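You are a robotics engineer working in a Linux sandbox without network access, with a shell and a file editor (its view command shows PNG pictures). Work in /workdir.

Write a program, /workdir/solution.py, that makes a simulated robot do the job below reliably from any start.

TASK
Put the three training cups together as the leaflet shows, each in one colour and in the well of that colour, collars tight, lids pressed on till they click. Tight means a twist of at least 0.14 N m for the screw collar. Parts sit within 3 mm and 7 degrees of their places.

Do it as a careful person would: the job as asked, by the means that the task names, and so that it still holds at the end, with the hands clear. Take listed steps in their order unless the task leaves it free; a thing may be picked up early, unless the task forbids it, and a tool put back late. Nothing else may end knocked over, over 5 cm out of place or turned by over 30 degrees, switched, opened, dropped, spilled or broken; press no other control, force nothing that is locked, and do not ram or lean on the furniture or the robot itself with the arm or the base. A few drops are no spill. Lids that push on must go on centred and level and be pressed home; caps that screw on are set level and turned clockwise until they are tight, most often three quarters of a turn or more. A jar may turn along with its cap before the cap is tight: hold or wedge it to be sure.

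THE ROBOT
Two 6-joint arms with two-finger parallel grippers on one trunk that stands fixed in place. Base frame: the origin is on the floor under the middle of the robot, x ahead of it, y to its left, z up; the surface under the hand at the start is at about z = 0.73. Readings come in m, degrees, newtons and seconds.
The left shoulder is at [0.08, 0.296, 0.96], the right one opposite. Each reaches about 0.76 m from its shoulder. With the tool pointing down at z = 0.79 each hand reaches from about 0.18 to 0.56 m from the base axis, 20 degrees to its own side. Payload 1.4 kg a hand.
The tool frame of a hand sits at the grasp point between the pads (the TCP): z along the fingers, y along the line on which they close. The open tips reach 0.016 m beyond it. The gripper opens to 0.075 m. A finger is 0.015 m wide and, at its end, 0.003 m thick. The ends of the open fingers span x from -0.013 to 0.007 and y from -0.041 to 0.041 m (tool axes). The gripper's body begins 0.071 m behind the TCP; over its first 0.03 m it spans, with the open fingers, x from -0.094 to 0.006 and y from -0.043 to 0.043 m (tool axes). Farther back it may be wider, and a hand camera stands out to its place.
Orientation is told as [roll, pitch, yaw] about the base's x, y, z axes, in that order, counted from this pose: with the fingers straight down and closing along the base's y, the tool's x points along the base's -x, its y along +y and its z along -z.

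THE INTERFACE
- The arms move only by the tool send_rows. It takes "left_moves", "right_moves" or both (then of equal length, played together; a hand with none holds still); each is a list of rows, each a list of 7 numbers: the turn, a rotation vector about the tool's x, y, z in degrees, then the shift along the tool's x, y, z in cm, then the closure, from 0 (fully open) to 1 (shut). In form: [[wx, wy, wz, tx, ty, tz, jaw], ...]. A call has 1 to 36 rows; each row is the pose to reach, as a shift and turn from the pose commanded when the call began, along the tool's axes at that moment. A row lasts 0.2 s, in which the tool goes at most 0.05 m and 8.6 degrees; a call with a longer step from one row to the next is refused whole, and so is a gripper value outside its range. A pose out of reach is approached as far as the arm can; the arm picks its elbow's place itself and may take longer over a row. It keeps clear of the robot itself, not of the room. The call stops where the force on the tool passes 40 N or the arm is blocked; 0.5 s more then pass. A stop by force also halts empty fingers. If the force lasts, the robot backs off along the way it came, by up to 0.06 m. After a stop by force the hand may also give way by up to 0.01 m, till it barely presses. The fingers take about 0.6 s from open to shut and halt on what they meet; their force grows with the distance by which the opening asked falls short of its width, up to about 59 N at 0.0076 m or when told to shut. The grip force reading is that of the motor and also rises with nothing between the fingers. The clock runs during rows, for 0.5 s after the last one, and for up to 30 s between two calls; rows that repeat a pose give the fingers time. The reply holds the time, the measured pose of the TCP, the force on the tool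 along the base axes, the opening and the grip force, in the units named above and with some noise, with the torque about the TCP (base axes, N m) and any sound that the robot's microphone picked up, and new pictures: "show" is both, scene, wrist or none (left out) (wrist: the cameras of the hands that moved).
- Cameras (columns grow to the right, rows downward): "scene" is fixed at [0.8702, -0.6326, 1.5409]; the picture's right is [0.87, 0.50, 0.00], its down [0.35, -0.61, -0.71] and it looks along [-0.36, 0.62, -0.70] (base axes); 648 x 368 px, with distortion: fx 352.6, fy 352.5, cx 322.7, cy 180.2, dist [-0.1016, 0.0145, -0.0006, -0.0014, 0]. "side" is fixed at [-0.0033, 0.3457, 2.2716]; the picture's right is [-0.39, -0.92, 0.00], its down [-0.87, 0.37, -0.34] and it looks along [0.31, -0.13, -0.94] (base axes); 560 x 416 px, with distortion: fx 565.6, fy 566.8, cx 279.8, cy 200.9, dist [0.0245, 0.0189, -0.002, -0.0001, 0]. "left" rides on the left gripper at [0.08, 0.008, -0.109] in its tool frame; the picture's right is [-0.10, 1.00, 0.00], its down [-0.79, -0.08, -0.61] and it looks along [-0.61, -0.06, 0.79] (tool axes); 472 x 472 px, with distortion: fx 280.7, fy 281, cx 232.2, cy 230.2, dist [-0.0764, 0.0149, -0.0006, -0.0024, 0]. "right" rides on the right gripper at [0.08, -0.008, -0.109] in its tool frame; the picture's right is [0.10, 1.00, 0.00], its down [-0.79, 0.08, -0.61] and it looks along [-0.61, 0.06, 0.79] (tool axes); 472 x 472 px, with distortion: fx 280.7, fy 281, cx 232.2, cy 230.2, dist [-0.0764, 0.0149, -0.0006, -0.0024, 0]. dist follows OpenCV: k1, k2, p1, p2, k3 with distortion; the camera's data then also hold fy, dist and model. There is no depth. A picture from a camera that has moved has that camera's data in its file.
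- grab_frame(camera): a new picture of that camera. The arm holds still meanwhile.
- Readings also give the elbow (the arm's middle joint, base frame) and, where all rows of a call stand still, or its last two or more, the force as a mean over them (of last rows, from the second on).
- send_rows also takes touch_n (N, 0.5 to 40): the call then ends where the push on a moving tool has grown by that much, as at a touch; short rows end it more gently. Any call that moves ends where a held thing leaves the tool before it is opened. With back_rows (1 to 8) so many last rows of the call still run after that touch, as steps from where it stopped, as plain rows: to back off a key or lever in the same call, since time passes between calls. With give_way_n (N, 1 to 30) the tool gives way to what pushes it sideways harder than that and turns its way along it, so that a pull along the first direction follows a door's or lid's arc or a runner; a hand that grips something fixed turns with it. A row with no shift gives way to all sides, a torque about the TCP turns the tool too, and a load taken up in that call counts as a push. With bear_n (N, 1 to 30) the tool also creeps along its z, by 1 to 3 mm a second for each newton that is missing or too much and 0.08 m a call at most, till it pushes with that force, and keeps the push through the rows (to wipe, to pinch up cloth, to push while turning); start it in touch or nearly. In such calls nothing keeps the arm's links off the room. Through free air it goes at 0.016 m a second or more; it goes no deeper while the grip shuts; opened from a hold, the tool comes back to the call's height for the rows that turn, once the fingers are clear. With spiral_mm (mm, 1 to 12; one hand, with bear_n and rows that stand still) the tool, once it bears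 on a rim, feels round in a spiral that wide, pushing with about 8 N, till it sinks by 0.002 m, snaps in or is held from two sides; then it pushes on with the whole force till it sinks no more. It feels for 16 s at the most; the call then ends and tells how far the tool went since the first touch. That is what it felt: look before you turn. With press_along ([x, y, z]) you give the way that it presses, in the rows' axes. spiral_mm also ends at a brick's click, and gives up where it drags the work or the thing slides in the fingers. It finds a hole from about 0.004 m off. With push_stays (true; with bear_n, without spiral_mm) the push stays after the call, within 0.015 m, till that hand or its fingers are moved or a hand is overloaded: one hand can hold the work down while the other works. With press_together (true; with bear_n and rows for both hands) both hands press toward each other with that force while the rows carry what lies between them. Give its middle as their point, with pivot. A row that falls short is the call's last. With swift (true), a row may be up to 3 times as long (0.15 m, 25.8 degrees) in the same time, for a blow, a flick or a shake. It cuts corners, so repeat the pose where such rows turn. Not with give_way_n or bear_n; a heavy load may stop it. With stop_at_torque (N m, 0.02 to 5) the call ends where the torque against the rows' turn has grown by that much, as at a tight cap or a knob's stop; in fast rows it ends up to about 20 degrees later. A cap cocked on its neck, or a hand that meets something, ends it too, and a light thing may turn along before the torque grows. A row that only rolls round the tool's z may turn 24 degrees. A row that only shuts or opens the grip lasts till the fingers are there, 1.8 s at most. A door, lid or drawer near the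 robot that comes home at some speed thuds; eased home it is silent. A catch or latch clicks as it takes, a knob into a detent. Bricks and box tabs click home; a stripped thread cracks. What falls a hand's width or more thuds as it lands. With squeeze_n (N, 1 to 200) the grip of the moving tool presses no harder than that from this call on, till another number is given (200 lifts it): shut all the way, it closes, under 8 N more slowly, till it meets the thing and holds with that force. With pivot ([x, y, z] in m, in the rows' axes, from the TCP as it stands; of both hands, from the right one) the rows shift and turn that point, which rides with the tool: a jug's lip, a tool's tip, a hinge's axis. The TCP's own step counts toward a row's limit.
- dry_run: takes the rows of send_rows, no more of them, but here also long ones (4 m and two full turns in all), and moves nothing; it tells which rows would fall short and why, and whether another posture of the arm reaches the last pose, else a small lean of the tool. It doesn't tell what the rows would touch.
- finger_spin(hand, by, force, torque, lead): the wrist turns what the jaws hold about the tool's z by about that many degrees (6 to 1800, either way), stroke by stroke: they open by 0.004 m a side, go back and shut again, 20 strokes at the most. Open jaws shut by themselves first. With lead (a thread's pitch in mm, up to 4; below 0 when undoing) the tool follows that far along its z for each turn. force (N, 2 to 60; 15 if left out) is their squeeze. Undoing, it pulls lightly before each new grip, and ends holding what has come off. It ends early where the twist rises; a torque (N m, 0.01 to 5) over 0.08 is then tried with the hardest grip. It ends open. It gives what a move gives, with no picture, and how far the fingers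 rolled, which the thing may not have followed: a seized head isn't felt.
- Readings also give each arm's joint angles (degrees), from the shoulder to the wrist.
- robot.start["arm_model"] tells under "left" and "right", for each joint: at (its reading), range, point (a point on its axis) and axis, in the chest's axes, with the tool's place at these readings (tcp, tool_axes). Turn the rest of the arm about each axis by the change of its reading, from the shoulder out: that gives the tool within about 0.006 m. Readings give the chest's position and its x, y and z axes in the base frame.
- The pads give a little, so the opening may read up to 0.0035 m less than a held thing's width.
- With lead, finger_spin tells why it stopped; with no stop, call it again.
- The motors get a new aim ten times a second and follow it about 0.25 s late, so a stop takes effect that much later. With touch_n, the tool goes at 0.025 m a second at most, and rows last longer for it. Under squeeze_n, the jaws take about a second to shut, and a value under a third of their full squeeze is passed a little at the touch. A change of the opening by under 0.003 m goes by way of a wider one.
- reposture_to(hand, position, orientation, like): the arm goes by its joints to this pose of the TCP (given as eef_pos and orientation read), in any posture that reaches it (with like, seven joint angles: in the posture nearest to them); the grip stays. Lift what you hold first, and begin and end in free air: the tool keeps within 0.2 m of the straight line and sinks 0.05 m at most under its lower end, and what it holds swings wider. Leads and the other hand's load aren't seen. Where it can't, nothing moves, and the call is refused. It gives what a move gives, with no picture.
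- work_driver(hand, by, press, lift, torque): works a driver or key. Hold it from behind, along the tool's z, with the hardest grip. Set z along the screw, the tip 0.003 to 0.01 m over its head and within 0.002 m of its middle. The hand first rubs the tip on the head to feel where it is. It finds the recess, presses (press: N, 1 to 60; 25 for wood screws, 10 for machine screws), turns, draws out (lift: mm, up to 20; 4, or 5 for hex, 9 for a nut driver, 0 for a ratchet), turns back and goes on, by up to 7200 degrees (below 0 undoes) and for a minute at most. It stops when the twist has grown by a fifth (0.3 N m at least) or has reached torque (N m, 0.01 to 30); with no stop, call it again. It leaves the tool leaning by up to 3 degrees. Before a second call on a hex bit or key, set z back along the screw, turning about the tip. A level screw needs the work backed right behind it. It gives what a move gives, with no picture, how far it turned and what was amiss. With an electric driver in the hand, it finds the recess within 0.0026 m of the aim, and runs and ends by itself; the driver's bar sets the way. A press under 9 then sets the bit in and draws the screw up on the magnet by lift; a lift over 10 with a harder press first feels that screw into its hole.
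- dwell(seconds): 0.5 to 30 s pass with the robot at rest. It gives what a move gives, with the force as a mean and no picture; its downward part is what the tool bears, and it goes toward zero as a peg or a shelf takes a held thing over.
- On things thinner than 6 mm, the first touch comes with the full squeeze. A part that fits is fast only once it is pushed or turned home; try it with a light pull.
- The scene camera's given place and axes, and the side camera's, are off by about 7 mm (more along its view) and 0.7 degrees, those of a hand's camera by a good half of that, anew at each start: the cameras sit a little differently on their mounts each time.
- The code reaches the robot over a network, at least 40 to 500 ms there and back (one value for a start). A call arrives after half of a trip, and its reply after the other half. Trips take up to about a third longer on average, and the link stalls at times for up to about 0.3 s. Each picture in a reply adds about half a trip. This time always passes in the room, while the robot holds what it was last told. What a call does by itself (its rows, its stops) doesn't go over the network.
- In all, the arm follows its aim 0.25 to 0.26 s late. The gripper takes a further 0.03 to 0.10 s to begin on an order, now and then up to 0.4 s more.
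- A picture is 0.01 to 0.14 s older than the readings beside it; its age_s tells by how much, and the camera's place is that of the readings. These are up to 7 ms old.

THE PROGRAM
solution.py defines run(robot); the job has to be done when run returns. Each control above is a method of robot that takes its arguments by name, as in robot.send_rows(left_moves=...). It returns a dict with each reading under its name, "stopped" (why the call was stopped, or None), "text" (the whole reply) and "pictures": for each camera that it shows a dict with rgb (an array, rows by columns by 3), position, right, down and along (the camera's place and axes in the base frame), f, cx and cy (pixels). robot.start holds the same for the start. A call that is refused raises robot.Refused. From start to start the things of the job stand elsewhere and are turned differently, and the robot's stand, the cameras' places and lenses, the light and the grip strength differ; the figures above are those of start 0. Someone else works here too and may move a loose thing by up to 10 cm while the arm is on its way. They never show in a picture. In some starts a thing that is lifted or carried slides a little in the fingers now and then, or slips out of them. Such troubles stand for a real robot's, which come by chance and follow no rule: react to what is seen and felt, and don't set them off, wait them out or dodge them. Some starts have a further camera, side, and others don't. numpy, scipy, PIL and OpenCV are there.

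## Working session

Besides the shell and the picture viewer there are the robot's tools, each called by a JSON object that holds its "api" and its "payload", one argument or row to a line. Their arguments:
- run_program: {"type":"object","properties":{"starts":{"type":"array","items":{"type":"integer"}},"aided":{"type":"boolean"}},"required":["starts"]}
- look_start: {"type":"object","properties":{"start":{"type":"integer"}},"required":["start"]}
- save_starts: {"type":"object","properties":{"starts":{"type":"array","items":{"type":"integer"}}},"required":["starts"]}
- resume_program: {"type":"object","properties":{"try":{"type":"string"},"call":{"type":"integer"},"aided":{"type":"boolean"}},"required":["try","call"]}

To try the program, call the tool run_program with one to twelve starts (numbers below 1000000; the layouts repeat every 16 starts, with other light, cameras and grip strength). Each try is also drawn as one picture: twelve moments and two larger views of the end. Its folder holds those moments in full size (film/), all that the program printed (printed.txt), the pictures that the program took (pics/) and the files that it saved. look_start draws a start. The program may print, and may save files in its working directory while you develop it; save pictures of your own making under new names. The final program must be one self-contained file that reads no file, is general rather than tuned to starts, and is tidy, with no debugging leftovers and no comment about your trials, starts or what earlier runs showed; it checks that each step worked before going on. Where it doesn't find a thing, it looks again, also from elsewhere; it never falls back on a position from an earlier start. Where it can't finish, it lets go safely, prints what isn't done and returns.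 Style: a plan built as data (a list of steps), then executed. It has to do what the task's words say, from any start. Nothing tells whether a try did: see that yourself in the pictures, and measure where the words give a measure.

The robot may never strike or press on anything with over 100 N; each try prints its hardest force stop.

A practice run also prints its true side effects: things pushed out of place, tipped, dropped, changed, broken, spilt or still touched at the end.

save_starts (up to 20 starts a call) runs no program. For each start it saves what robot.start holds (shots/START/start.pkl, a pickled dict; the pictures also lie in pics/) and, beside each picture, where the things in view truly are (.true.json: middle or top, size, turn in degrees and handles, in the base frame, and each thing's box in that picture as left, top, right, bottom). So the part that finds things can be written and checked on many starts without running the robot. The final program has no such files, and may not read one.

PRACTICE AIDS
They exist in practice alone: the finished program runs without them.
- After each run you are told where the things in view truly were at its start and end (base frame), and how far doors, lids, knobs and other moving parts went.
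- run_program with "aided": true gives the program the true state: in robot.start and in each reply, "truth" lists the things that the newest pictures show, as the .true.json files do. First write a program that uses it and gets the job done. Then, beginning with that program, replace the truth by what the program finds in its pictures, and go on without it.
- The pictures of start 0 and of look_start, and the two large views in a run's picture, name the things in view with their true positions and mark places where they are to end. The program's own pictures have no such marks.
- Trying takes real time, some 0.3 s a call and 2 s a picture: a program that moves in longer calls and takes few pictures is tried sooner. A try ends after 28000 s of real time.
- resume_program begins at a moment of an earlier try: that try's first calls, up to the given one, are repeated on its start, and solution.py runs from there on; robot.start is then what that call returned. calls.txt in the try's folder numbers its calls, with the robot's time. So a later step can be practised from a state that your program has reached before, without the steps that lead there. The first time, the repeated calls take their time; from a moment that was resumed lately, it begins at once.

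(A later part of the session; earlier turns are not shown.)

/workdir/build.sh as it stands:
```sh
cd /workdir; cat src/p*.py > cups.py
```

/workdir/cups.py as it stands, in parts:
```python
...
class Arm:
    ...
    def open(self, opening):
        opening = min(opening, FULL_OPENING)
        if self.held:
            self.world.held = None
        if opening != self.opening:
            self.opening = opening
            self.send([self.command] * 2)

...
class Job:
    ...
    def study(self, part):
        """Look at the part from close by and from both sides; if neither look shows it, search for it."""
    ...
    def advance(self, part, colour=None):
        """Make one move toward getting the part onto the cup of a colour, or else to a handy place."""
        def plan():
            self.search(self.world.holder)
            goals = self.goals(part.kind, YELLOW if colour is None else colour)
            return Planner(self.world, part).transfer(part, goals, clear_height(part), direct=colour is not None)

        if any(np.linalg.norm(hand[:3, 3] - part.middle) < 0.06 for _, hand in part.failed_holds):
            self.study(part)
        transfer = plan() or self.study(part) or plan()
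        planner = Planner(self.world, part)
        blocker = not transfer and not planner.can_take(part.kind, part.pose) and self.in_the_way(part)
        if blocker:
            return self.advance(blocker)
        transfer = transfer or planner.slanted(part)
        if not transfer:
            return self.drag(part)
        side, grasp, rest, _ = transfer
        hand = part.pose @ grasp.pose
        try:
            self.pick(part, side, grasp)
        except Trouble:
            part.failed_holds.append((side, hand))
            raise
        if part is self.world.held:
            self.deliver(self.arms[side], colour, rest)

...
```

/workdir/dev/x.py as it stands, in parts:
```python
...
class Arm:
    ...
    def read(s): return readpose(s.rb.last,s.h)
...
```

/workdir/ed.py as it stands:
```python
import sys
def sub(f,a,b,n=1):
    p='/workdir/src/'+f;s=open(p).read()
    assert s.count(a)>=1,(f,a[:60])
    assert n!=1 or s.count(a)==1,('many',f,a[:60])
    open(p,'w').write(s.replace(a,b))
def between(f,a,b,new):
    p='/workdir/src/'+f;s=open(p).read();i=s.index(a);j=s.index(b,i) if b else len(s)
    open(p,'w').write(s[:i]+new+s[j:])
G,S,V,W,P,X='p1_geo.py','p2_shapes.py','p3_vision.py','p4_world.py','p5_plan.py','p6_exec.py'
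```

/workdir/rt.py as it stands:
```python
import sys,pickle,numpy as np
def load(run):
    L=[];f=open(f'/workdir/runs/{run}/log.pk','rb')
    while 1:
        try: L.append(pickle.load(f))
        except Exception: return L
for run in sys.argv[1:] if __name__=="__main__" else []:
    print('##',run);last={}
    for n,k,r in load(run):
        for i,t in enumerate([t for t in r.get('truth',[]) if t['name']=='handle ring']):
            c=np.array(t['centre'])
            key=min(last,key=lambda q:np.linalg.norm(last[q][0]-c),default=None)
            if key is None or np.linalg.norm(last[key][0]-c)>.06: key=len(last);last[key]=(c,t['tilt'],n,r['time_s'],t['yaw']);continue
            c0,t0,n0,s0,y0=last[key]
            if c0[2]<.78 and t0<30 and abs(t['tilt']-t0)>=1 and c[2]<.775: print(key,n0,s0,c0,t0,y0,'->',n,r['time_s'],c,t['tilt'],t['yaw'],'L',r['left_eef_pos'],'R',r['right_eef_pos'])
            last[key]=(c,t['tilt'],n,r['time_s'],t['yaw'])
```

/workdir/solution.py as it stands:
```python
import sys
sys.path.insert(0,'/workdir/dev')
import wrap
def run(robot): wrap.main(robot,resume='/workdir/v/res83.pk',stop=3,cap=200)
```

```bash
cd /workdir; export OMP_NUM_THREADS=1; python3 - <<'E'
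from ed import *
sub(X,"""        transfer = plan() or self.study(part) or plan()
""","""        transfer = plan()
        if not transfer:
            self.study(part)
            transfer = plan()
""")
E
sh build.sh; awk 'length>120' cups.py; python3 -m pyflakes cups.py 2>&1 | head; python3 - <<'E'
import ast,re,collections
src=open('/workdir/cups.py').read()
t=ast.parse(src)
names=set()
for n in ast.walk(t):
    if isinstance(n,(ast.FunctionDef,ast.ClassDef)): names.add(n.name)
for n in t.body:
    if isinstance(n,ast.Assign):
        for tg in n.targets:
            for x in ast.walk(tg):
                if isinstance(x,ast.Name): names.add(x.id)
for n in sorted(names):
    c=len(re.findall(r'\b'+re.escape(n)+r'\b',src))
    if c<2: print('unused',n)
E
cp cups.py solution.py; cp cups.py cups_038.py; python3 -c "import solution"; cat s17.py; grep -n "open(\|truth\|pickle" solution.py | grep -v "arm.open\|def open\|self.open"
```

```text
python3.13: No module named pyflakes
unused __str__
import sys,re,glob,numpy as np
from rt import load
from cups import *
# total turn of collar against cup, by stroke
for run in sorted(glob.glob('runs/%s_*'%sys.argv[1])):
    run=run[5:];txt=open(f'runs/{run}/out.txt').read()
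    out=[]
    for blk in re.split(r'=====',txt):
        if 'screw the' not in blk.split('\n')[0]: continue
        rel=[]
        for l in blk.split('\n'):
            m=re.search(r'collar .*?Y(\S+) \|.*\| \w+ cup .*Y(\S+)',l)
            if 'look' in l and m and l.count(' Y')==3: rel.append(float(m[1])-float(m[2]))
        d=-(np.diff(rel)+200)%360;d=(-np.diff(rel)+100)%360-100
        c=np.cumsum(d);out.append((int(rel[0]),[int(x) for x in c if x>735][:5]))
    print(run,out)
```

{"api": "run_program", "payload": {
  "starts": [88,89,90,91,92,93,94,95,96,97,98,99]
}}

```text
start 88: the program ran to its end; ended at 1833 s after 660 calls; force stops 0; side effects: none; picture: runs/038_start88/film.png
truly, at the start (base frame, m): training cup middle [0.328, 0.413, 0.756], turned -99.0 degrees; handle ring middle [0.6, -0.05, 0.771], turned -90.0 degrees; drinking spout middle [0.361, 0.04, 0.749], turned -98.0 degrees; training cup middle [0.509, 0.24, 0.79], turned -102.0 degrees; handle ring middle [0.656, 0.23, 0.77], turned 3.0 degrees; drinking spout middle [0.573, -0.33, 0.76], turned 49.0 degrees; training cup middle [0.556, 0.365, 0.79], turned -136.0 degrees; handle ring middle [0.6, 0.04, 0.771], turned -90.0 degrees; drinking spout middle [0.377, -0.325, 0.754], turned -100.0 degrees; screw collar middle [0.427, -0.412, 0.748], turned 106.0 degrees; cup lid middle [0.588, -0.409, 0.754], turned 84.0 degrees; screw collar middle [0.699, -0.271, 0.748], turned 93.0 degrees; cup lid middle [0.489, -0.155, 0.758], turned 169.0 degrees; screw collar middle [0.669, -0.155, 0.753], turned 126.0 degrees; cup lid middle [0.576, -0.192, 0.758], turned -65.0 degrees; cup holder middle [0.455, 0.04, 0.754], turned -90.0 degrees
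truly, at the end (base frame, m): training cup middle [0.454, 0.135, 0.797], turned 177.0 degrees; handle ring middle [0.455, 0.135, 0.802], turned -90.0 degrees; drinking spout middle [0.454, 0.134, 0.859], turned -88.0 degrees; training cup middle [0.454, 0.041, 0.797], turned -131.0 degrees; handle ring middle [0.454, 0.041, 0.802], turned -91.0 degrees; drinking spout middle [0.455, -0.055, 0.859], turned -104.0 degrees; training cup middle [0.454, -0.055, 0.797], turned -11.0 degrees; handle ring middle [0.454, -0.055, 0.802], turned 90.0 degrees; drinking spout middle [0.454, 0.041, 0.859], turned -40.0 degrees; screw collar middle [0.454, 0.135, 0.845], turned -172.0 degrees; cup lid middle [0.454, 0.135, 0.869], turned 179.0 degrees; screw collar middle [0.454, 0.041, 0.845], turned 76.0 degrees; cup lid middle [0.454, 0.041, 0.869], turned 171.0 degrees; screw collar middle [0.454, -0.055, 0.845], turned -78.0 degrees; cup lid middle [0.454, -0.055, 0.869], turned -52.0 degrees; checked tea towel middle [0.274, 0.63, 0.748]

start 89: the program ran to its end; ended at 1812 s after 700 calls; force stops 0; side effects: none; picture: runs/038_start89/film.png
truly, at the start (base frame, m): training cup middle [0.539, 0.527, 0.79], turned -161.0 degrees; handle ring middle [0.658, 0.042, 0.764], turned 139.0 degrees; drinking spout middle [0.434, -0.151, 0.76], turned -69.0 degrees; training cup middle [0.366, 0.412, 0.779], turned 32.0 degrees; handle ring middle [0.645, 0.298, 0.752], turned 152.0 degrees; drinking spout middle [0.365, -0.034, 0.749], turned 71.0 degrees; training cup middle [0.537, 0.34, 0.79], turned -70.0 degrees; handle ring middle [0.341, 0.23, 0.759], turned 171.0 degrees; drinking spout middle [0.644, -0.246, 0.76], turned -149.0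 degrees; screw collar middle [0.521, -0.316, 0.748], turned 145.0 degrees; cup lid middle [0.535, -0.159, 0.758], turned 99.0 degrees; screw collar middle [0.4, -0.266, 0.753], turned -116.0 degrees; cup lid middle [0.653, -0.106, 0.758], turned 114.0 degrees; screw collar middle [0.515, -0.075, 0.753], turned 180.0 degrees; cup lid middle [0.348, -0.169, 0.747], turned -170.0 degrees; cup holder middle [0.455, 0.14, 0.754], turned -90.0 degrees
truly, at the end (base frame, m): training cup middle [0.456, 0.235, 0.797], turned 150.0 degrees; handle ring middle [0.456, 0.234, 0.802], turned 90.0 degrees; drinking spout middle [0.454, 0.14, 0.859], turned -51.0 degrees; training cup middle [0.454, 0.14, 0.797], turned -2.0 degrees; handle ring middle [0.453, 0.139, 0.802], turned -90.0 degrees; drinking spout middle [0.457, 0.234, 0.859], turned 115.0 degrees; training cup middle [0.455, 0.044, 0.797], turned -100.0 degrees; handle ring middle [0.455, 0.044, 0.802], turned 90.0 degrees; drinking spout middle [0.455, 0.044, 0.859], turned -115.0 degrees; screw collar middle [0.456, 0.235, 0.845], turned -136.0 degrees; cup lid middle [0.456, 0.235, 0.869], turned 112.0 degrees; screw collar middle [0.454, 0.14, 0.845], turned -142.0 degrees; cup lid middle [0.454, 0.14, 0.869], turned 143.0 degrees; screw collar middle [0.455, 0.044, 0.845], turned 161.0 degrees; cup lid middle [0.455, 0.044, 0.869], turned -139.0 degrees; checked tea towel middle [0.274, 0.73, 0.748]
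set the lid on the teal cup: the teal lid slipped out of the fingers
set the lid on the pink cup: the pink lid slipped out of the fingers
set the lid on the pink cup: the pink lid slipped out of the fingers

start 90: the program ran to its end; ended at 1841 s after 693 calls; force stops 0; side effects: none; picture: runs/038_start90/film.png
truly, at the start (base frame, m): training cup middle [0.681, 0.273, 0.79], turned 173.0 degrees; handle ring middle [0.656, -0.02, 0.756], turned 80.0 degrees; drinking spout middle [0.409, -0.004, 0.749], turned -19.0 degrees; training cup middle [0.387, 0.182, 0.779], turned -55.0 degrees; handle ring middle [0.61, 0.453, 0.77], turned 123.0 degrees; drinking spout middle [0.605, -0.103, 0.76], turned -162.0 degrees; training cup middle [0.403, 0.322, 0.779], turned 67.0 degrees; handle ring middle [0.592, 0.155, 0.756], turned -162.0 degrees; drinking spout middle [0.4, -0.098, 0.749], turned -77.0 degrees; screw collar middle [0.561, -0.216, 0.753], turned 126.0 degrees; cup lid middle [0.528, -0.316, 0.747], turned 68.0 degrees; screw collar middle [0.61, -0.311, 0.749], turned -148.0 degrees; cup lid middle [0.41, -0.211, 0.747], turned -58.0 degrees; screw collar middle [0.507, -0.067, 0.753], turned 143.0 degrees; cup lid middle [0.668, -0.224, 0.758], turned -81.0 degrees; cup holder middle [0.505, 0.14, 0.754], turned -90.0 degrees
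truly, at the end (base frame, m): training cup middle [0.505, 0.234, 0.797], turned 154.0 degrees; handle ring middle [0.505, 0.233, 0.802], turned -91.0 degrees; drinking spout middle [0.504, 0.234, 0.859], turned 27.0 degrees; training cup middle [0.505, 0.14, 0.797], turned -35.0 degrees; handle ring middle [0.506, 0.139, 0.802], turned -91.0 degrees; drinking spout middle [0.505, 0.14, 0.859], turned -124.0 degrees; training cup middle [0.504, 0.045, 0.797], turned 37.0 degrees; handle ring middle [0.504, 0.045, 0.802], turned 89.0 degrees; drinking spout middle [0.504, 0.044, 0.859], turned -53.0 degrees; screw collar middle [0.505, 0.234, 0.845], turned 140.0 degrees; cup lid middle [0.505, 0.234, 0.869], turned -145.0 degrees; screw collar middle [0.505, 0.14, 0.845], turned -86.0 degrees; cup lid middle [0.505, 0.14, 0.869], turned -36.0 degrees; screw collar middle [0.504, 0.045, 0.845], turned 129.0 degrees; cup lid middle [0.504, 0.045, 0.869], turned -35.0 degrees; checked tea towel middle [0.324, 0.73, 0.748]

start 91: the program ran to its end; ended at 1502 s after 613 calls; force stops 0; side effects: none; picture: runs/038_start91/film.png
truly, at the start (base frame, m): training cup middle [0.57, 0.272, 0.79], turned 5.0 degrees; handle ring middle [0.6, 0.0, 0.771], turned -90.0 degrees; drinking spout middle [0.519, -0.36, 0.751], turned 170.0 degrees; training cup middle [0.531, 0.47, 0.79], turned -127.0 degrees; handle ring middle [0.6, 0.18, 0.771], turned -90.0 degrees; drinking spout middle [0.62, -0.367, 0.749], turned 62.0 degrees; training cup middle [0.487, 0.308, 0.79], turned -33.0 degrees; handle ring middle [0.6, 0.09, 0.771], turned -90.0 degrees; drinking spout middle [0.35, -0.3, 0.749], turned 63.0 degrees; screw collar middle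 [0.499, -0.273, 0.753], turned -79.0 degrees; cup lid middle [0.685, -0.241, 0.756], turned -92.0 degrees; screw collar middle [0.687, -0.128, 0.75], turned 72.0 degrees; cup lid middle [0.376, -0.19, 0.754], turned -127.0 degrees; screw collar middle [0.353, -0.094, 0.742], turned 128.0 degrees; cup lid middle [0.519, -0.185, 0.758], turned -29.0 degrees; cup holder middle [0.455, 0.09, 0.754], turned -90.0 degrees
truly, at the end (base frame, m): training cup middle [0.456, 0.184, 0.797], turned -6.0 degrees; handle ring middle [0.455, 0.184, 0.802], turned -90.0 degrees; drinking spout middle [0.454, 0.09, 0.859], turned -138.0 degrees; training cup middle [0.455, 0.089, 0.797], turned 179.0 degrees; handle ring middle [0.455, 0.089, 0.802], turned -91.0 degrees; drinking spout middle [0.455, -0.005, 0.859], turned -67.0 degrees; training cup middle [0.454, -0.005, 0.797], turned 121.0 degrees; handle ring middle [0.454, -0.004, 0.802], turned 91.0 degrees; drinking spout middle [0.456, 0.184, 0.859], turned 122.0 degrees; screw collar middle [0.456, 0.184, 0.845], turned -83.0 degrees; cup lid middle [0.456, 0.184, 0.869], turned -58.0 degrees; screw collar middle [0.455, 0.089, 0.845], turned 57.0 degrees; cup lid middle [0.455, 0.089, 0.869], turned -86.0 degrees; screw collar middle [0.454, -0.005, 0.845], turned -95.0 degrees; cup lid middle [0.454, -0.005, 0.869], turned -13.0 degrees; checked tea towel middle [0.274, 0.68, 0.748]

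start 92: the program ran to its end; ended at 1785 s after 725 calls; force stops 0; side effects: none; picture: runs/038_start92/film.png
truly, at the start (base frame, m): training cup middle [0.58, 0.212, 0.79], turned 69.0 degrees; handle ring middle [0.645, -0.138, 0.77], turned -18.0 degrees; drinking spout middle [0.693, -0.01, 0.754], turned 151.0 degrees; training cup middle [0.337, 0.345, 0.779], turned -93.0 degrees; handle ring middle [0.6, 0.3, 0.77], turned -84.0 degrees; drinking spout middle [0.692, -0.335, 0.754], turned 132.0 degrees; training cup middle [0.509, 0.411, 0.79], turned 179.0 degrees; handle ring middle [0.676, 0.14, 0.764], turned -17.0 degrees; drinking spout middle [0.338, -0.161, 0.749], turned -60.0 degrees; screw collar middle [0.553, -0.425, 0.742], turned 109.0 degrees; cup lid middle [0.548, -0.261, 0.758], turned 86.0 degrees; screw collar middle [0.532, -0.174, 0.753], turned 167.0 degrees; cup lid middle [0.372, 0.051, 0.753], turned 93.0 degrees; screw collar middle [0.429, -0.204, 0.753], turned 24.0 degrees; cup lid middle [0.42, -0.426, 0.747], turned -16.0 degrees; cup holder middle [0.455, 0.04, 0.754], turned -90.0 degrees
truly, at the end (base frame, m): training cup middle [0.455, 0.134, 0.797], turned 30.0 degrees; handle ring middle [0.455, 0.134, 0.802], turned -90.0 degrees; drinking spout middle [0.455, 0.133, 0.859], turned 112.0 degrees; training cup middle [0.456, 0.04, 0.797], turned -126.0 degrees; handle ring middle [0.456, 0.039, 0.802], turned -90.0 degrees; drinking spout middle [0.455, -0.055, 0.859], turned 162.0 degrees; training cup middle [0.454, -0.055, 0.797], turned 117.0 degrees; handle ring middle [0.454, -0.056, 0.802], turned -92.0 degrees; drinking spout middle [0.456, 0.039, 0.859], turned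 -42.0 degrees; screw collar middle [0.455, 0.134, 0.845], turned 53.0 degrees; cup lid middle [0.455, 0.134, 0.869], turned 126.0 degrees; screw collar middle [0.456, 0.04, 0.845], turned 154.0 degrees; cup lid middle [0.456, 0.04, 0.869], turned 87.0 degrees; screw collar middle [0.454, -0.055, 0.845], turned -12.0 degrees; cup lid middle [0.454, -0.055, 0.869], turned 66.0 degrees; checked tea towel middle [0.274, 0.63, 0.748]

start 93: the program ran to its end; ended at 1749 s after 687 calls; force stops 0; side effects: none; picture: runs/038_start93/film.png
truly, at the start (base frame, m): training cup middle [0.475, 0.284, 0.79], turned 135.0 degrees; handle ring middle [0.599, -0.143, 0.77], turned -14.0 degrees; drinking spout middle [0.56, -0.329, 0.76], turned -151.0 degrees; training cup middle [0.351, 0.389, 0.779], turned -2.0 degrees; handle ring middle [0.604, 0.288, 0.77], turned -100.0 degrees; drinking spout middle [0.445, -0.207, 0.76], turned 176.0 degrees; training cup middle [0.498, 0.436, 0.79], turned -29.0 degrees; handle ring middle [0.574, 0.068, 0.756], turned -71.0 degrees; drinking spout middle [0.34, -0.158, 0.749], turned -8.0 degrees; screw collar middle [0.515, -0.253, 0.753], turned 180.0 degrees; cup lid middle [0.608, -0.411, 0.753], turned 32.0 degrees; screw collar middle [0.362, -0.335, 0.742], turned 82.0 degrees; cup lid middle [0.698, -0.132, 0.753], turned -107.0 degrees; screw collar middle [0.681, -0.308, 0.752], turned -82.0 degrees; cup lid middle [0.492, -0.347, 0.758], turned -174.0 degrees; cup holder middle [0.455, 0.04, 0.754], turned -90.0 degrees
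truly, at the end (base frame, m): training cup middle [0.454, 0.135, 0.797], turned 126.0 degrees; handle ring middle [0.455, 0.134, 0.802], turned -91.0 degrees; drinking spout middle [0.456, -0.056, 0.859], turned -130.0 degrees; training cup middle [0.454, 0.04, 0.797], turned -49.0 degrees; handle ring middle [0.455, 0.04, 0.802], turned -90.0 degrees; drinking spout middle [0.454, 0.039, 0.859], turned -154.0 degrees; training cup middle [0.456, -0.055, 0.797], turned -102.0 degrees; handle ring middle [0.456, -0.055, 0.802], turned -87.0 degrees; drinking spout middle [0.454, 0.134, 0.859], turned 44.0 degrees; screw collar middle [0.454, 0.135, 0.845], turned -179.0 degrees; cup lid middle [0.454, 0.135, 0.869], turned 144.0 degrees; screw collar middle [0.454, 0.04, 0.845], turned 72.0 degrees; cup lid middle [0.454, 0.04, 0.869], turned -67.0 degrees; screw collar middle [0.456, -0.055, 0.845], turned -101.0 degrees; cup lid middle [0.456, -0.055, 0.869], turned -132.0 degrees; checked tea towel middle [0.274, 0.63, 0.748]

start 94: the program ran to its end; ended at 1824 s after 704 calls; force stops 0; side effects: none; picture: runs/038_start94/film.png
truly, at the start (base frame, m): training cup middle [0.492, 0.347, 0.79], turned -69.0 degrees; handle ring middle [0.701, -0.019, 0.764], turned -39.0 degrees; drinking spout middle [0.509, -0.325, 0.76], turned -2.0 degrees; training cup middle [0.406, 0.264, 0.779], turned -27.0 degrees; handle ring middle [0.642, 0.391, 0.77], turned 98.0 degrees; drinking spout middle [0.452, -0.196, 0.76], turned -99.0 degrees; training cup middle [0.376, 0.425, 0.756], turned 93.0 degrees; handle ring middle [0.723, 0.222, 0.764], turned 18.0 degrees; drinking spout middle [0.724, -0.304, 0.76], turned 138.0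 degrees; screw collar middle [0.732, -0.124, 0.751], turned -158.0 degrees; cup lid middle [0.434, -0.363, 0.747], turned 53.0 degrees; screw collar middle [0.415, -0.27, 0.742], turned 122.0 degrees; cup lid middle [0.403, 0.04, 0.747], turned 82.0 degrees; screw collar middle [0.633, -0.14, 0.753], turned -120.0 degrees; cup lid middle [0.614, -0.351, 0.755], turned -85.0 degrees; cup holder middle [0.505, 0.09, 0.754], turned -90.0 degrees
truly, at the end (base frame, m): training cup middle [0.505, 0.184, 0.797], turned -84.0 degrees; handle ring middle [0.505, 0.183, 0.802], turned 90.0 degrees; drinking spout middle [0.505, 0.089, 0.859], turned -124.0 degrees; training cup middle [0.504, 0.089, 0.797], turned 147.0 degrees; handle ring middle [0.505, 0.09, 0.802], turned 90.0 degrees; drinking spout middle [0.505, 0.184, 0.859], turned -67.0 degrees; training cup middle [0.504, -0.005, 0.797], turned -36.0 degrees; handle ring middle [0.504, -0.004, 0.802], turned 90.0 degrees; drinking spout middle [0.504, -0.005, 0.859], turned 180.0 degrees; screw collar middle [0.505, 0.184, 0.845], turned -141.0 degrees; cup lid middle [0.505, 0.184, 0.869], turned 65.0 degrees; screw collar middle [0.504, 0.089, 0.845], turned -46.0 degrees; cup lid middle [0.504, 0.089, 0.869], turned 61.0 degrees; screw collar middle [0.504, -0.005, 0.845], turned -143.0 degrees; cup lid middle [0.504, -0.005, 0.869], turned 1.0 degrees; checked tea towel middle [0.324, 0.68, 0.748]

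start 95: the program ran to its end; ended at 1623 s after 660 calls; force stops 0; side effects: none; picture: runs/038_start95/film.png
truly, at the start (base frame, m): training cup middle [0.406, 0.455, 0.779], turned 17.0 degrees; handle ring middle [0.645, -0.075, 0.77], turned 72.0 degrees; drinking spout middle [0.399, -0.089, 0.749], turned 96.0 degrees; training cup middle [0.404, 0.127, 0.779], turned 146.0 degrees; handle ring middle [0.618, 0.371, 0.77], turned -154.0 degrees; drinking spout middle [0.513, -0.174, 0.76], turned -6.0 degrees; training cup middle [0.509, 0.408, 0.79], turned -125.0 degrees; handle ring middle [0.65, 0.09, 0.771], turned -90.0 degrees; drinking spout middle [0.453, -0.154, 0.76], turned 4.0 degrees; screw collar middle [0.393, 0.031, 0.742], turned 125.0 degrees; cup lid middle [0.455, -0.359, 0.753], turned -26.0 degrees; screw collar middle [0.585, -0.239, 0.753], turned 150.0 degrees; cup lid middle [0.546, -0.379, 0.747], turned 118.0 degrees; screw collar middle [0.734, -0.287, 0.751], turned -142.0 degrees; cup lid middle [0.709, -0.193, 0.758], turned -35.0 degrees; cup holder middle [0.505, 0.09, 0.754], turned -90.0 degrees
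truly, at the end (base frame, m): training cup middle [0.504, 0.185, 0.797], turned -17.0 degrees; handle ring middle [0.504, 0.185, 0.802], turned -89.0 degrees; drinking spout middle [0.504, 0.184, 0.859], turned 133.0 degrees; training cup middle [0.504, 0.091, 0.797], turned 172.0 degrees; handle ring middle [0.503, 0.091, 0.802], turned -90.0 degrees; training cup middle [0.503, -0.005, 0.797], turned -165.0 degrees; handle ring middle [0.503, -0.005, 0.802], turned -91.0 degrees; drinking spout middle [0.504, 0.09, 0.859], turned 58.0 degrees; screw collar middle [0.504, 0.185, 0.845], turned 102.0 degrees; cup lid middle [0.504, 0.185, 0.869], turned 47.0 degrees; screw collar middle [0.504, 0.091, 0.845], turned 176.0 degrees; cup lid middle [0.504, 0.091, 0.869], turned 167.0 degrees; screw collar middle [0.503, -0.005, 0.845], turned -161.0 degrees; cup lid middle [0.503, -0.005, 0.869], turned -6.0 degrees; checked tea towel middle [0.324, 0.681, 0.748]; linen basket middle [0.415, 0.685, 0.76], turned -90.0 degrees

start 96: the program ran to its end; ended at 1610 s after 657 calls; force stops 0; side effects: none; picture: runs/038_start96/film.png
truly, at the start (base frame, m): training cup middle [0.405, 0.454, 0.79], turned -77.0 degrees; handle ring middle [0.656, -0.068, 0.764], turned -144.0 degrees; drinking spout middle [0.367, -0.252, 0.749], turned 122.0 degrees; training cup middle [0.343, 0.296, 0.779], turned 71.0 degrees; handle ring middle [0.578, 0.271, 0.77], turned -17.0 degrees; drinking spout middle [0.346, -0.11, 0.749], turned -109.0 degrees; training cup middle [0.532, 0.405, 0.79], turned 134.0 degrees; handle ring middle [0.342, 0.166, 0.759], turned -153.0 degrees; drinking spout middle [0.379, -0.382, 0.754], turned -5.0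 degrees; screw collar middle [0.688, -0.251, 0.75], turned -44.0 degrees; cup lid middle [0.595, -0.383, 0.758], turned 44.0 degrees; screw collar middle [0.685, -0.344, 0.751], turned -126.0 degrees; cup lid middle [0.558, -0.097, 0.758], turned 89.0 degrees; screw collar middle [0.484, -0.358, 0.753], turned 65.0 degrees; cup lid middle [0.515, -0.182, 0.758], turned -132.0 degrees; cup holder middle [0.455, 0.04, 0.754], turned -90.0 degrees
truly, at the end (base frame, m): training cup middle [0.454, 0.135, 0.797], turned -122.0 degrees; handle ring middle [0.454, 0.134, 0.802], turned 88.0 degrees; drinking spout middle [0.456, 0.04, 0.859], turned 158.0 degrees; training cup middle [0.456, 0.041, 0.797], turned 41.0 degrees; handle ring middle [0.456, 0.04, 0.802], turned -90.0 degrees; drinking spout middle [0.454, 0.134, 0.859], turned -63.0 degrees; training cup middle [0.455, -0.056, 0.797], turned 82.0 degrees; handle ring middle [0.454, -0.056, 0.802], turned -90.0 degrees; drinking spout middle [0.455, -0.056, 0.859], turned 47.0 degrees; screw collar middle [0.454, 0.135, 0.845], turned -20.0 degrees; cup lid middle [0.454, 0.135, 0.869], turned 100.0 degrees; screw collar middle [0.456, 0.041, 0.845], turned -133.0 degrees; cup lid middle [0.456, 0.041, 0.869], turned 79.0 degrees; screw collar middle [0.455, -0.056, 0.845], turned 65.0 degrees; cup lid middle [0.455, -0.056, 0.869], turned -118.0 degrees; checked tea towel middle [0.274, 0.63, 0.748]

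start 97: the program ran to its end; ended at 1846 s after 685 calls; force stops 0; side effects: none; picture: runs/038_start97/film.png
truly, at the start (base frame, m): training cup middle [0.493, 0.282, 0.79], turned -143.0 degrees; handle ring middle [0.59, 0.176, 0.77], turned -114.0 degrees; drinking spout middle [0.343, -0.125, 0.749], turned 169.0 degrees; training cup middle [0.318, 0.346, 0.756], turned -90.0 degrees; handle ring middle [0.6, 0.08, 0.771], turned -90.0 degrees; drinking spout middle [0.656, -0.147, 0.76], turned 121.0 degrees; training cup middle [0.593, 0.275, 0.79], turned -137.0 degrees; handle ring middle [0.651, -0.036, 0.77], turned -19.0 degrees; drinking spout middle [0.48, -0.203, 0.76], turned -140.0 degrees; screw collar middle [0.515, -0.43, 0.753], turned 9.0 degrees; cup lid middle [0.63, -0.226, 0.758], turned -67.0 degrees; screw collar middle [0.612, -0.47, 0.742], turned -19.0 degrees; cup lid middle [0.425, -0.461, 0.753], turned -90.0 degrees; screw collar middle [0.432, -0.31, 0.753], turned -117.0 degrees; cup lid middle [0.35, -0.297, 0.747], turned 108.0 degrees; cup holder middle [0.455, -0.01, 0.754], turned -90.0 degrees
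truly, at the end (base frame, m): handle ring middle [0.454, 0.084, 0.802], turned -91.0 degrees; drinking spout middle [0.454, 0.084, 0.859], turned -177.0 degrees; training cup middle [0.455, -0.01, 0.797], turned 93.0 degrees; handle ring middle [0.456, -0.009, 0.802], turned -92.0 degrees; drinking spout middle [0.455, -0.01, 0.859], turned 114.0 degrees; training cup middle [0.455, -0.106, 0.797], turned -179.0 degrees; handle ring middle [0.455, -0.107, 0.802], turned 89.0 degrees; drinking spout middle [0.455, -0.106, 0.859], turned -127.0 degrees; screw collar middle [0.454, 0.084, 0.845], turned 18.0 degrees; cup lid middle [0.454, 0.084, 0.869], turned -25.0 degrees; screw collar middle [0.455, -0.01, 0.845], turned 28.0 degrees; cup lid middle [0.455, -0.01, 0.869], turned 14.0 degrees; screw collar middle [0.455, -0.106, 0.845], turned -124.0 degrees; cup lid middle [0.455, -0.106, 0.869], turned 141.0 degrees; checked tea towel middle [0.274, 0.58, 0.748]; linen basket middle [0.365, 0.585, 0.76], turned -90.0 degrees

start 98: the program ran to its end; ended at 1604 s after 624 calls; force stops 0; side effects: none; picture: runs/038_start98/film.png
truly, at the start (base frame, m): training cup middle [0.541, 0.331, 0.79], turned -64.0 degrees; handle ring middle [0.683, -0.17, 0.764], turned 74.0 degrees; drinking spout middle [0.474, -0.263, 0.76], turned 121.0 degrees; training cup middle [0.36, 0.141, 0.779], turned -175.0 degrees; handle ring middle [0.591, 0.216, 0.77], turned 104.0 degrees; drinking spout middle [0.464, -0.423, 0.749], turned -101.0 degrees; training cup middle [0.446, 0.459, 0.79], turned 115.0 degrees; handle ring middle [0.6, 0.04, 0.771], turned -90.0 degrees; drinking spout middle [0.664, -0.276, 0.76], turned -131.0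 degrees; screw collar middle [0.357, -0.082, 0.742], turned 150.0 degrees; cup lid middle [0.696, -0.359, 0.753], turned -53.0 degrees; screw collar middle [0.382, -0.38, 0.749], turned -135.0 degrees; cup lid middle [0.35, -0.271, 0.747], turned -20.0 degrees; screw collar middle [0.556, -0.424, 0.742], turned 96.0 degrees; cup lid middle [0.552, -0.263, 0.758], turned 93.0 degrees; cup holder middle [0.455, 0.04, 0.754], turned -90.0 degrees
truly, at the end (base frame, m): training cup middle [0.454, 0.134, 0.797], turned -91.0 degrees; handle ring middle [0.454, 0.135, 0.802], turned 89.0 degrees; drinking spout middle [0.454, 0.135, 0.859], turned 157.0 degrees; training cup middle [0.455, 0.039, 0.797], turned -179.0 degrees; handle ring middle [0.456, 0.041, 0.802], turned 92.0 degrees; drinking spout middle [0.454, -0.055, 0.859], turned -57.0 degrees; training cup middle [0.454, -0.054, 0.797], turned 40.0 degrees; handle ring middle [0.454, -0.055, 0.802], turned -90.0 degrees; drinking spout middle [0.455, 0.039, 0.859], turned -94.0 degrees; screw collar middle [0.454, 0.134, 0.845], turned 92.0 degrees; cup lid middle [0.454, 0.134, 0.869], turned 0.0 degrees; screw collar middle [0.455, 0.039, 0.845], turned -153.0 degrees; cup lid middle [0.455, 0.039, 0.869], turned 20.0 degrees; screw collar middle [0.454, -0.054, 0.845], turned 97.0 degrees; cup lid middle [0.454, -0.054, 0.869], turned 127.0 degrees; checked tea towel middle [0.274, 0.63, 0.748]

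start 99: the program ran to its end; ended at 1651 s after 676 calls; force stops 0; side effects: none; picture: runs/038_start99/film.png
truly, at the start (base frame, m): training cup middle [0.319, 0.412, 0.756], turned -86.0 degrees; handle ring middle [0.6, -0.1, 0.771], turned -90.0 degrees; drinking spout middle [0.371, -0.313, 0.749], turned 56.0 degrees; training cup middle [0.336, 0.209, 0.756], turned 97.0 degrees; handle ring middle [0.612, 0.164, 0.77], turned -105.0 degrees; drinking spout middle [0.375, -0.105, 0.751], turned -171.0 degrees; training cup middle [0.58, 0.329, 0.79], turned 133.0 degrees; handle ring middle [0.6, -0.01, 0.771], turned -90.0 degrees; drinking spout middle [0.344, -0.227, 0.749], turned -63.0 degrees; screw collar middle [0.52, -0.206, 0.753], turned 57.0 degrees; cup lid middle [0.637, -0.4, 0.758], turned -147.0 degrees; screw collar middle [0.551, -0.382, 0.753], turned 91.0 degrees; cup lid middle [0.523, -0.476, 0.747], turned 43.0 degrees; screw collar middle [0.695, -0.195, 0.749], turned -173.0 degrees; cup lid middle [0.631, -0.305, 0.758], turned -142.0 degrees; cup holder middle [0.455, -0.01, 0.754], turned -90.0 degrees
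truly, at the end (base frame, m): training cup middle [0.454, 0.084, 0.797], turned 163.0 degrees; handle ring middle [0.454, 0.084, 0.802], turned -90.0 degrees; drinking spout middle [0.453, -0.106, 0.859], turned 84.0 degrees; training cup middle [0.455, -0.01, 0.797], turned -80.0 degrees; handle ring middle [0.454, -0.01, 0.802], turned -90.0 degrees; drinking spout middle [0.454, 0.085, 0.859], turned -157.0 degrees; training cup middle [0.454, -0.106, 0.797], turned 88.0 degrees; handle ring middle [0.454, -0.106, 0.802], turned -90.0 degrees; drinking spout middle [0.454, -0.01, 0.859], turned -46.0 degrees; screw collar middle [0.454, 0.084, 0.845], turned 45.0 degrees; cup lid middle [0.454, 0.084, 0.869], turned -89.0 degrees; screw collar middle [0.455, -0.01, 0.845], turned 81.0 degrees; cup lid middle [0.455, -0.01, 0.869], turned 135.0 degrees; screw collar middle [0.454, -0.106, 0.845], turned 170.0 degrees; cup lid middle [0.454, -0.106, 0.869], turned -109.0 degrees; checked tea towel middle [0.274, 0.58, 0.748]
```

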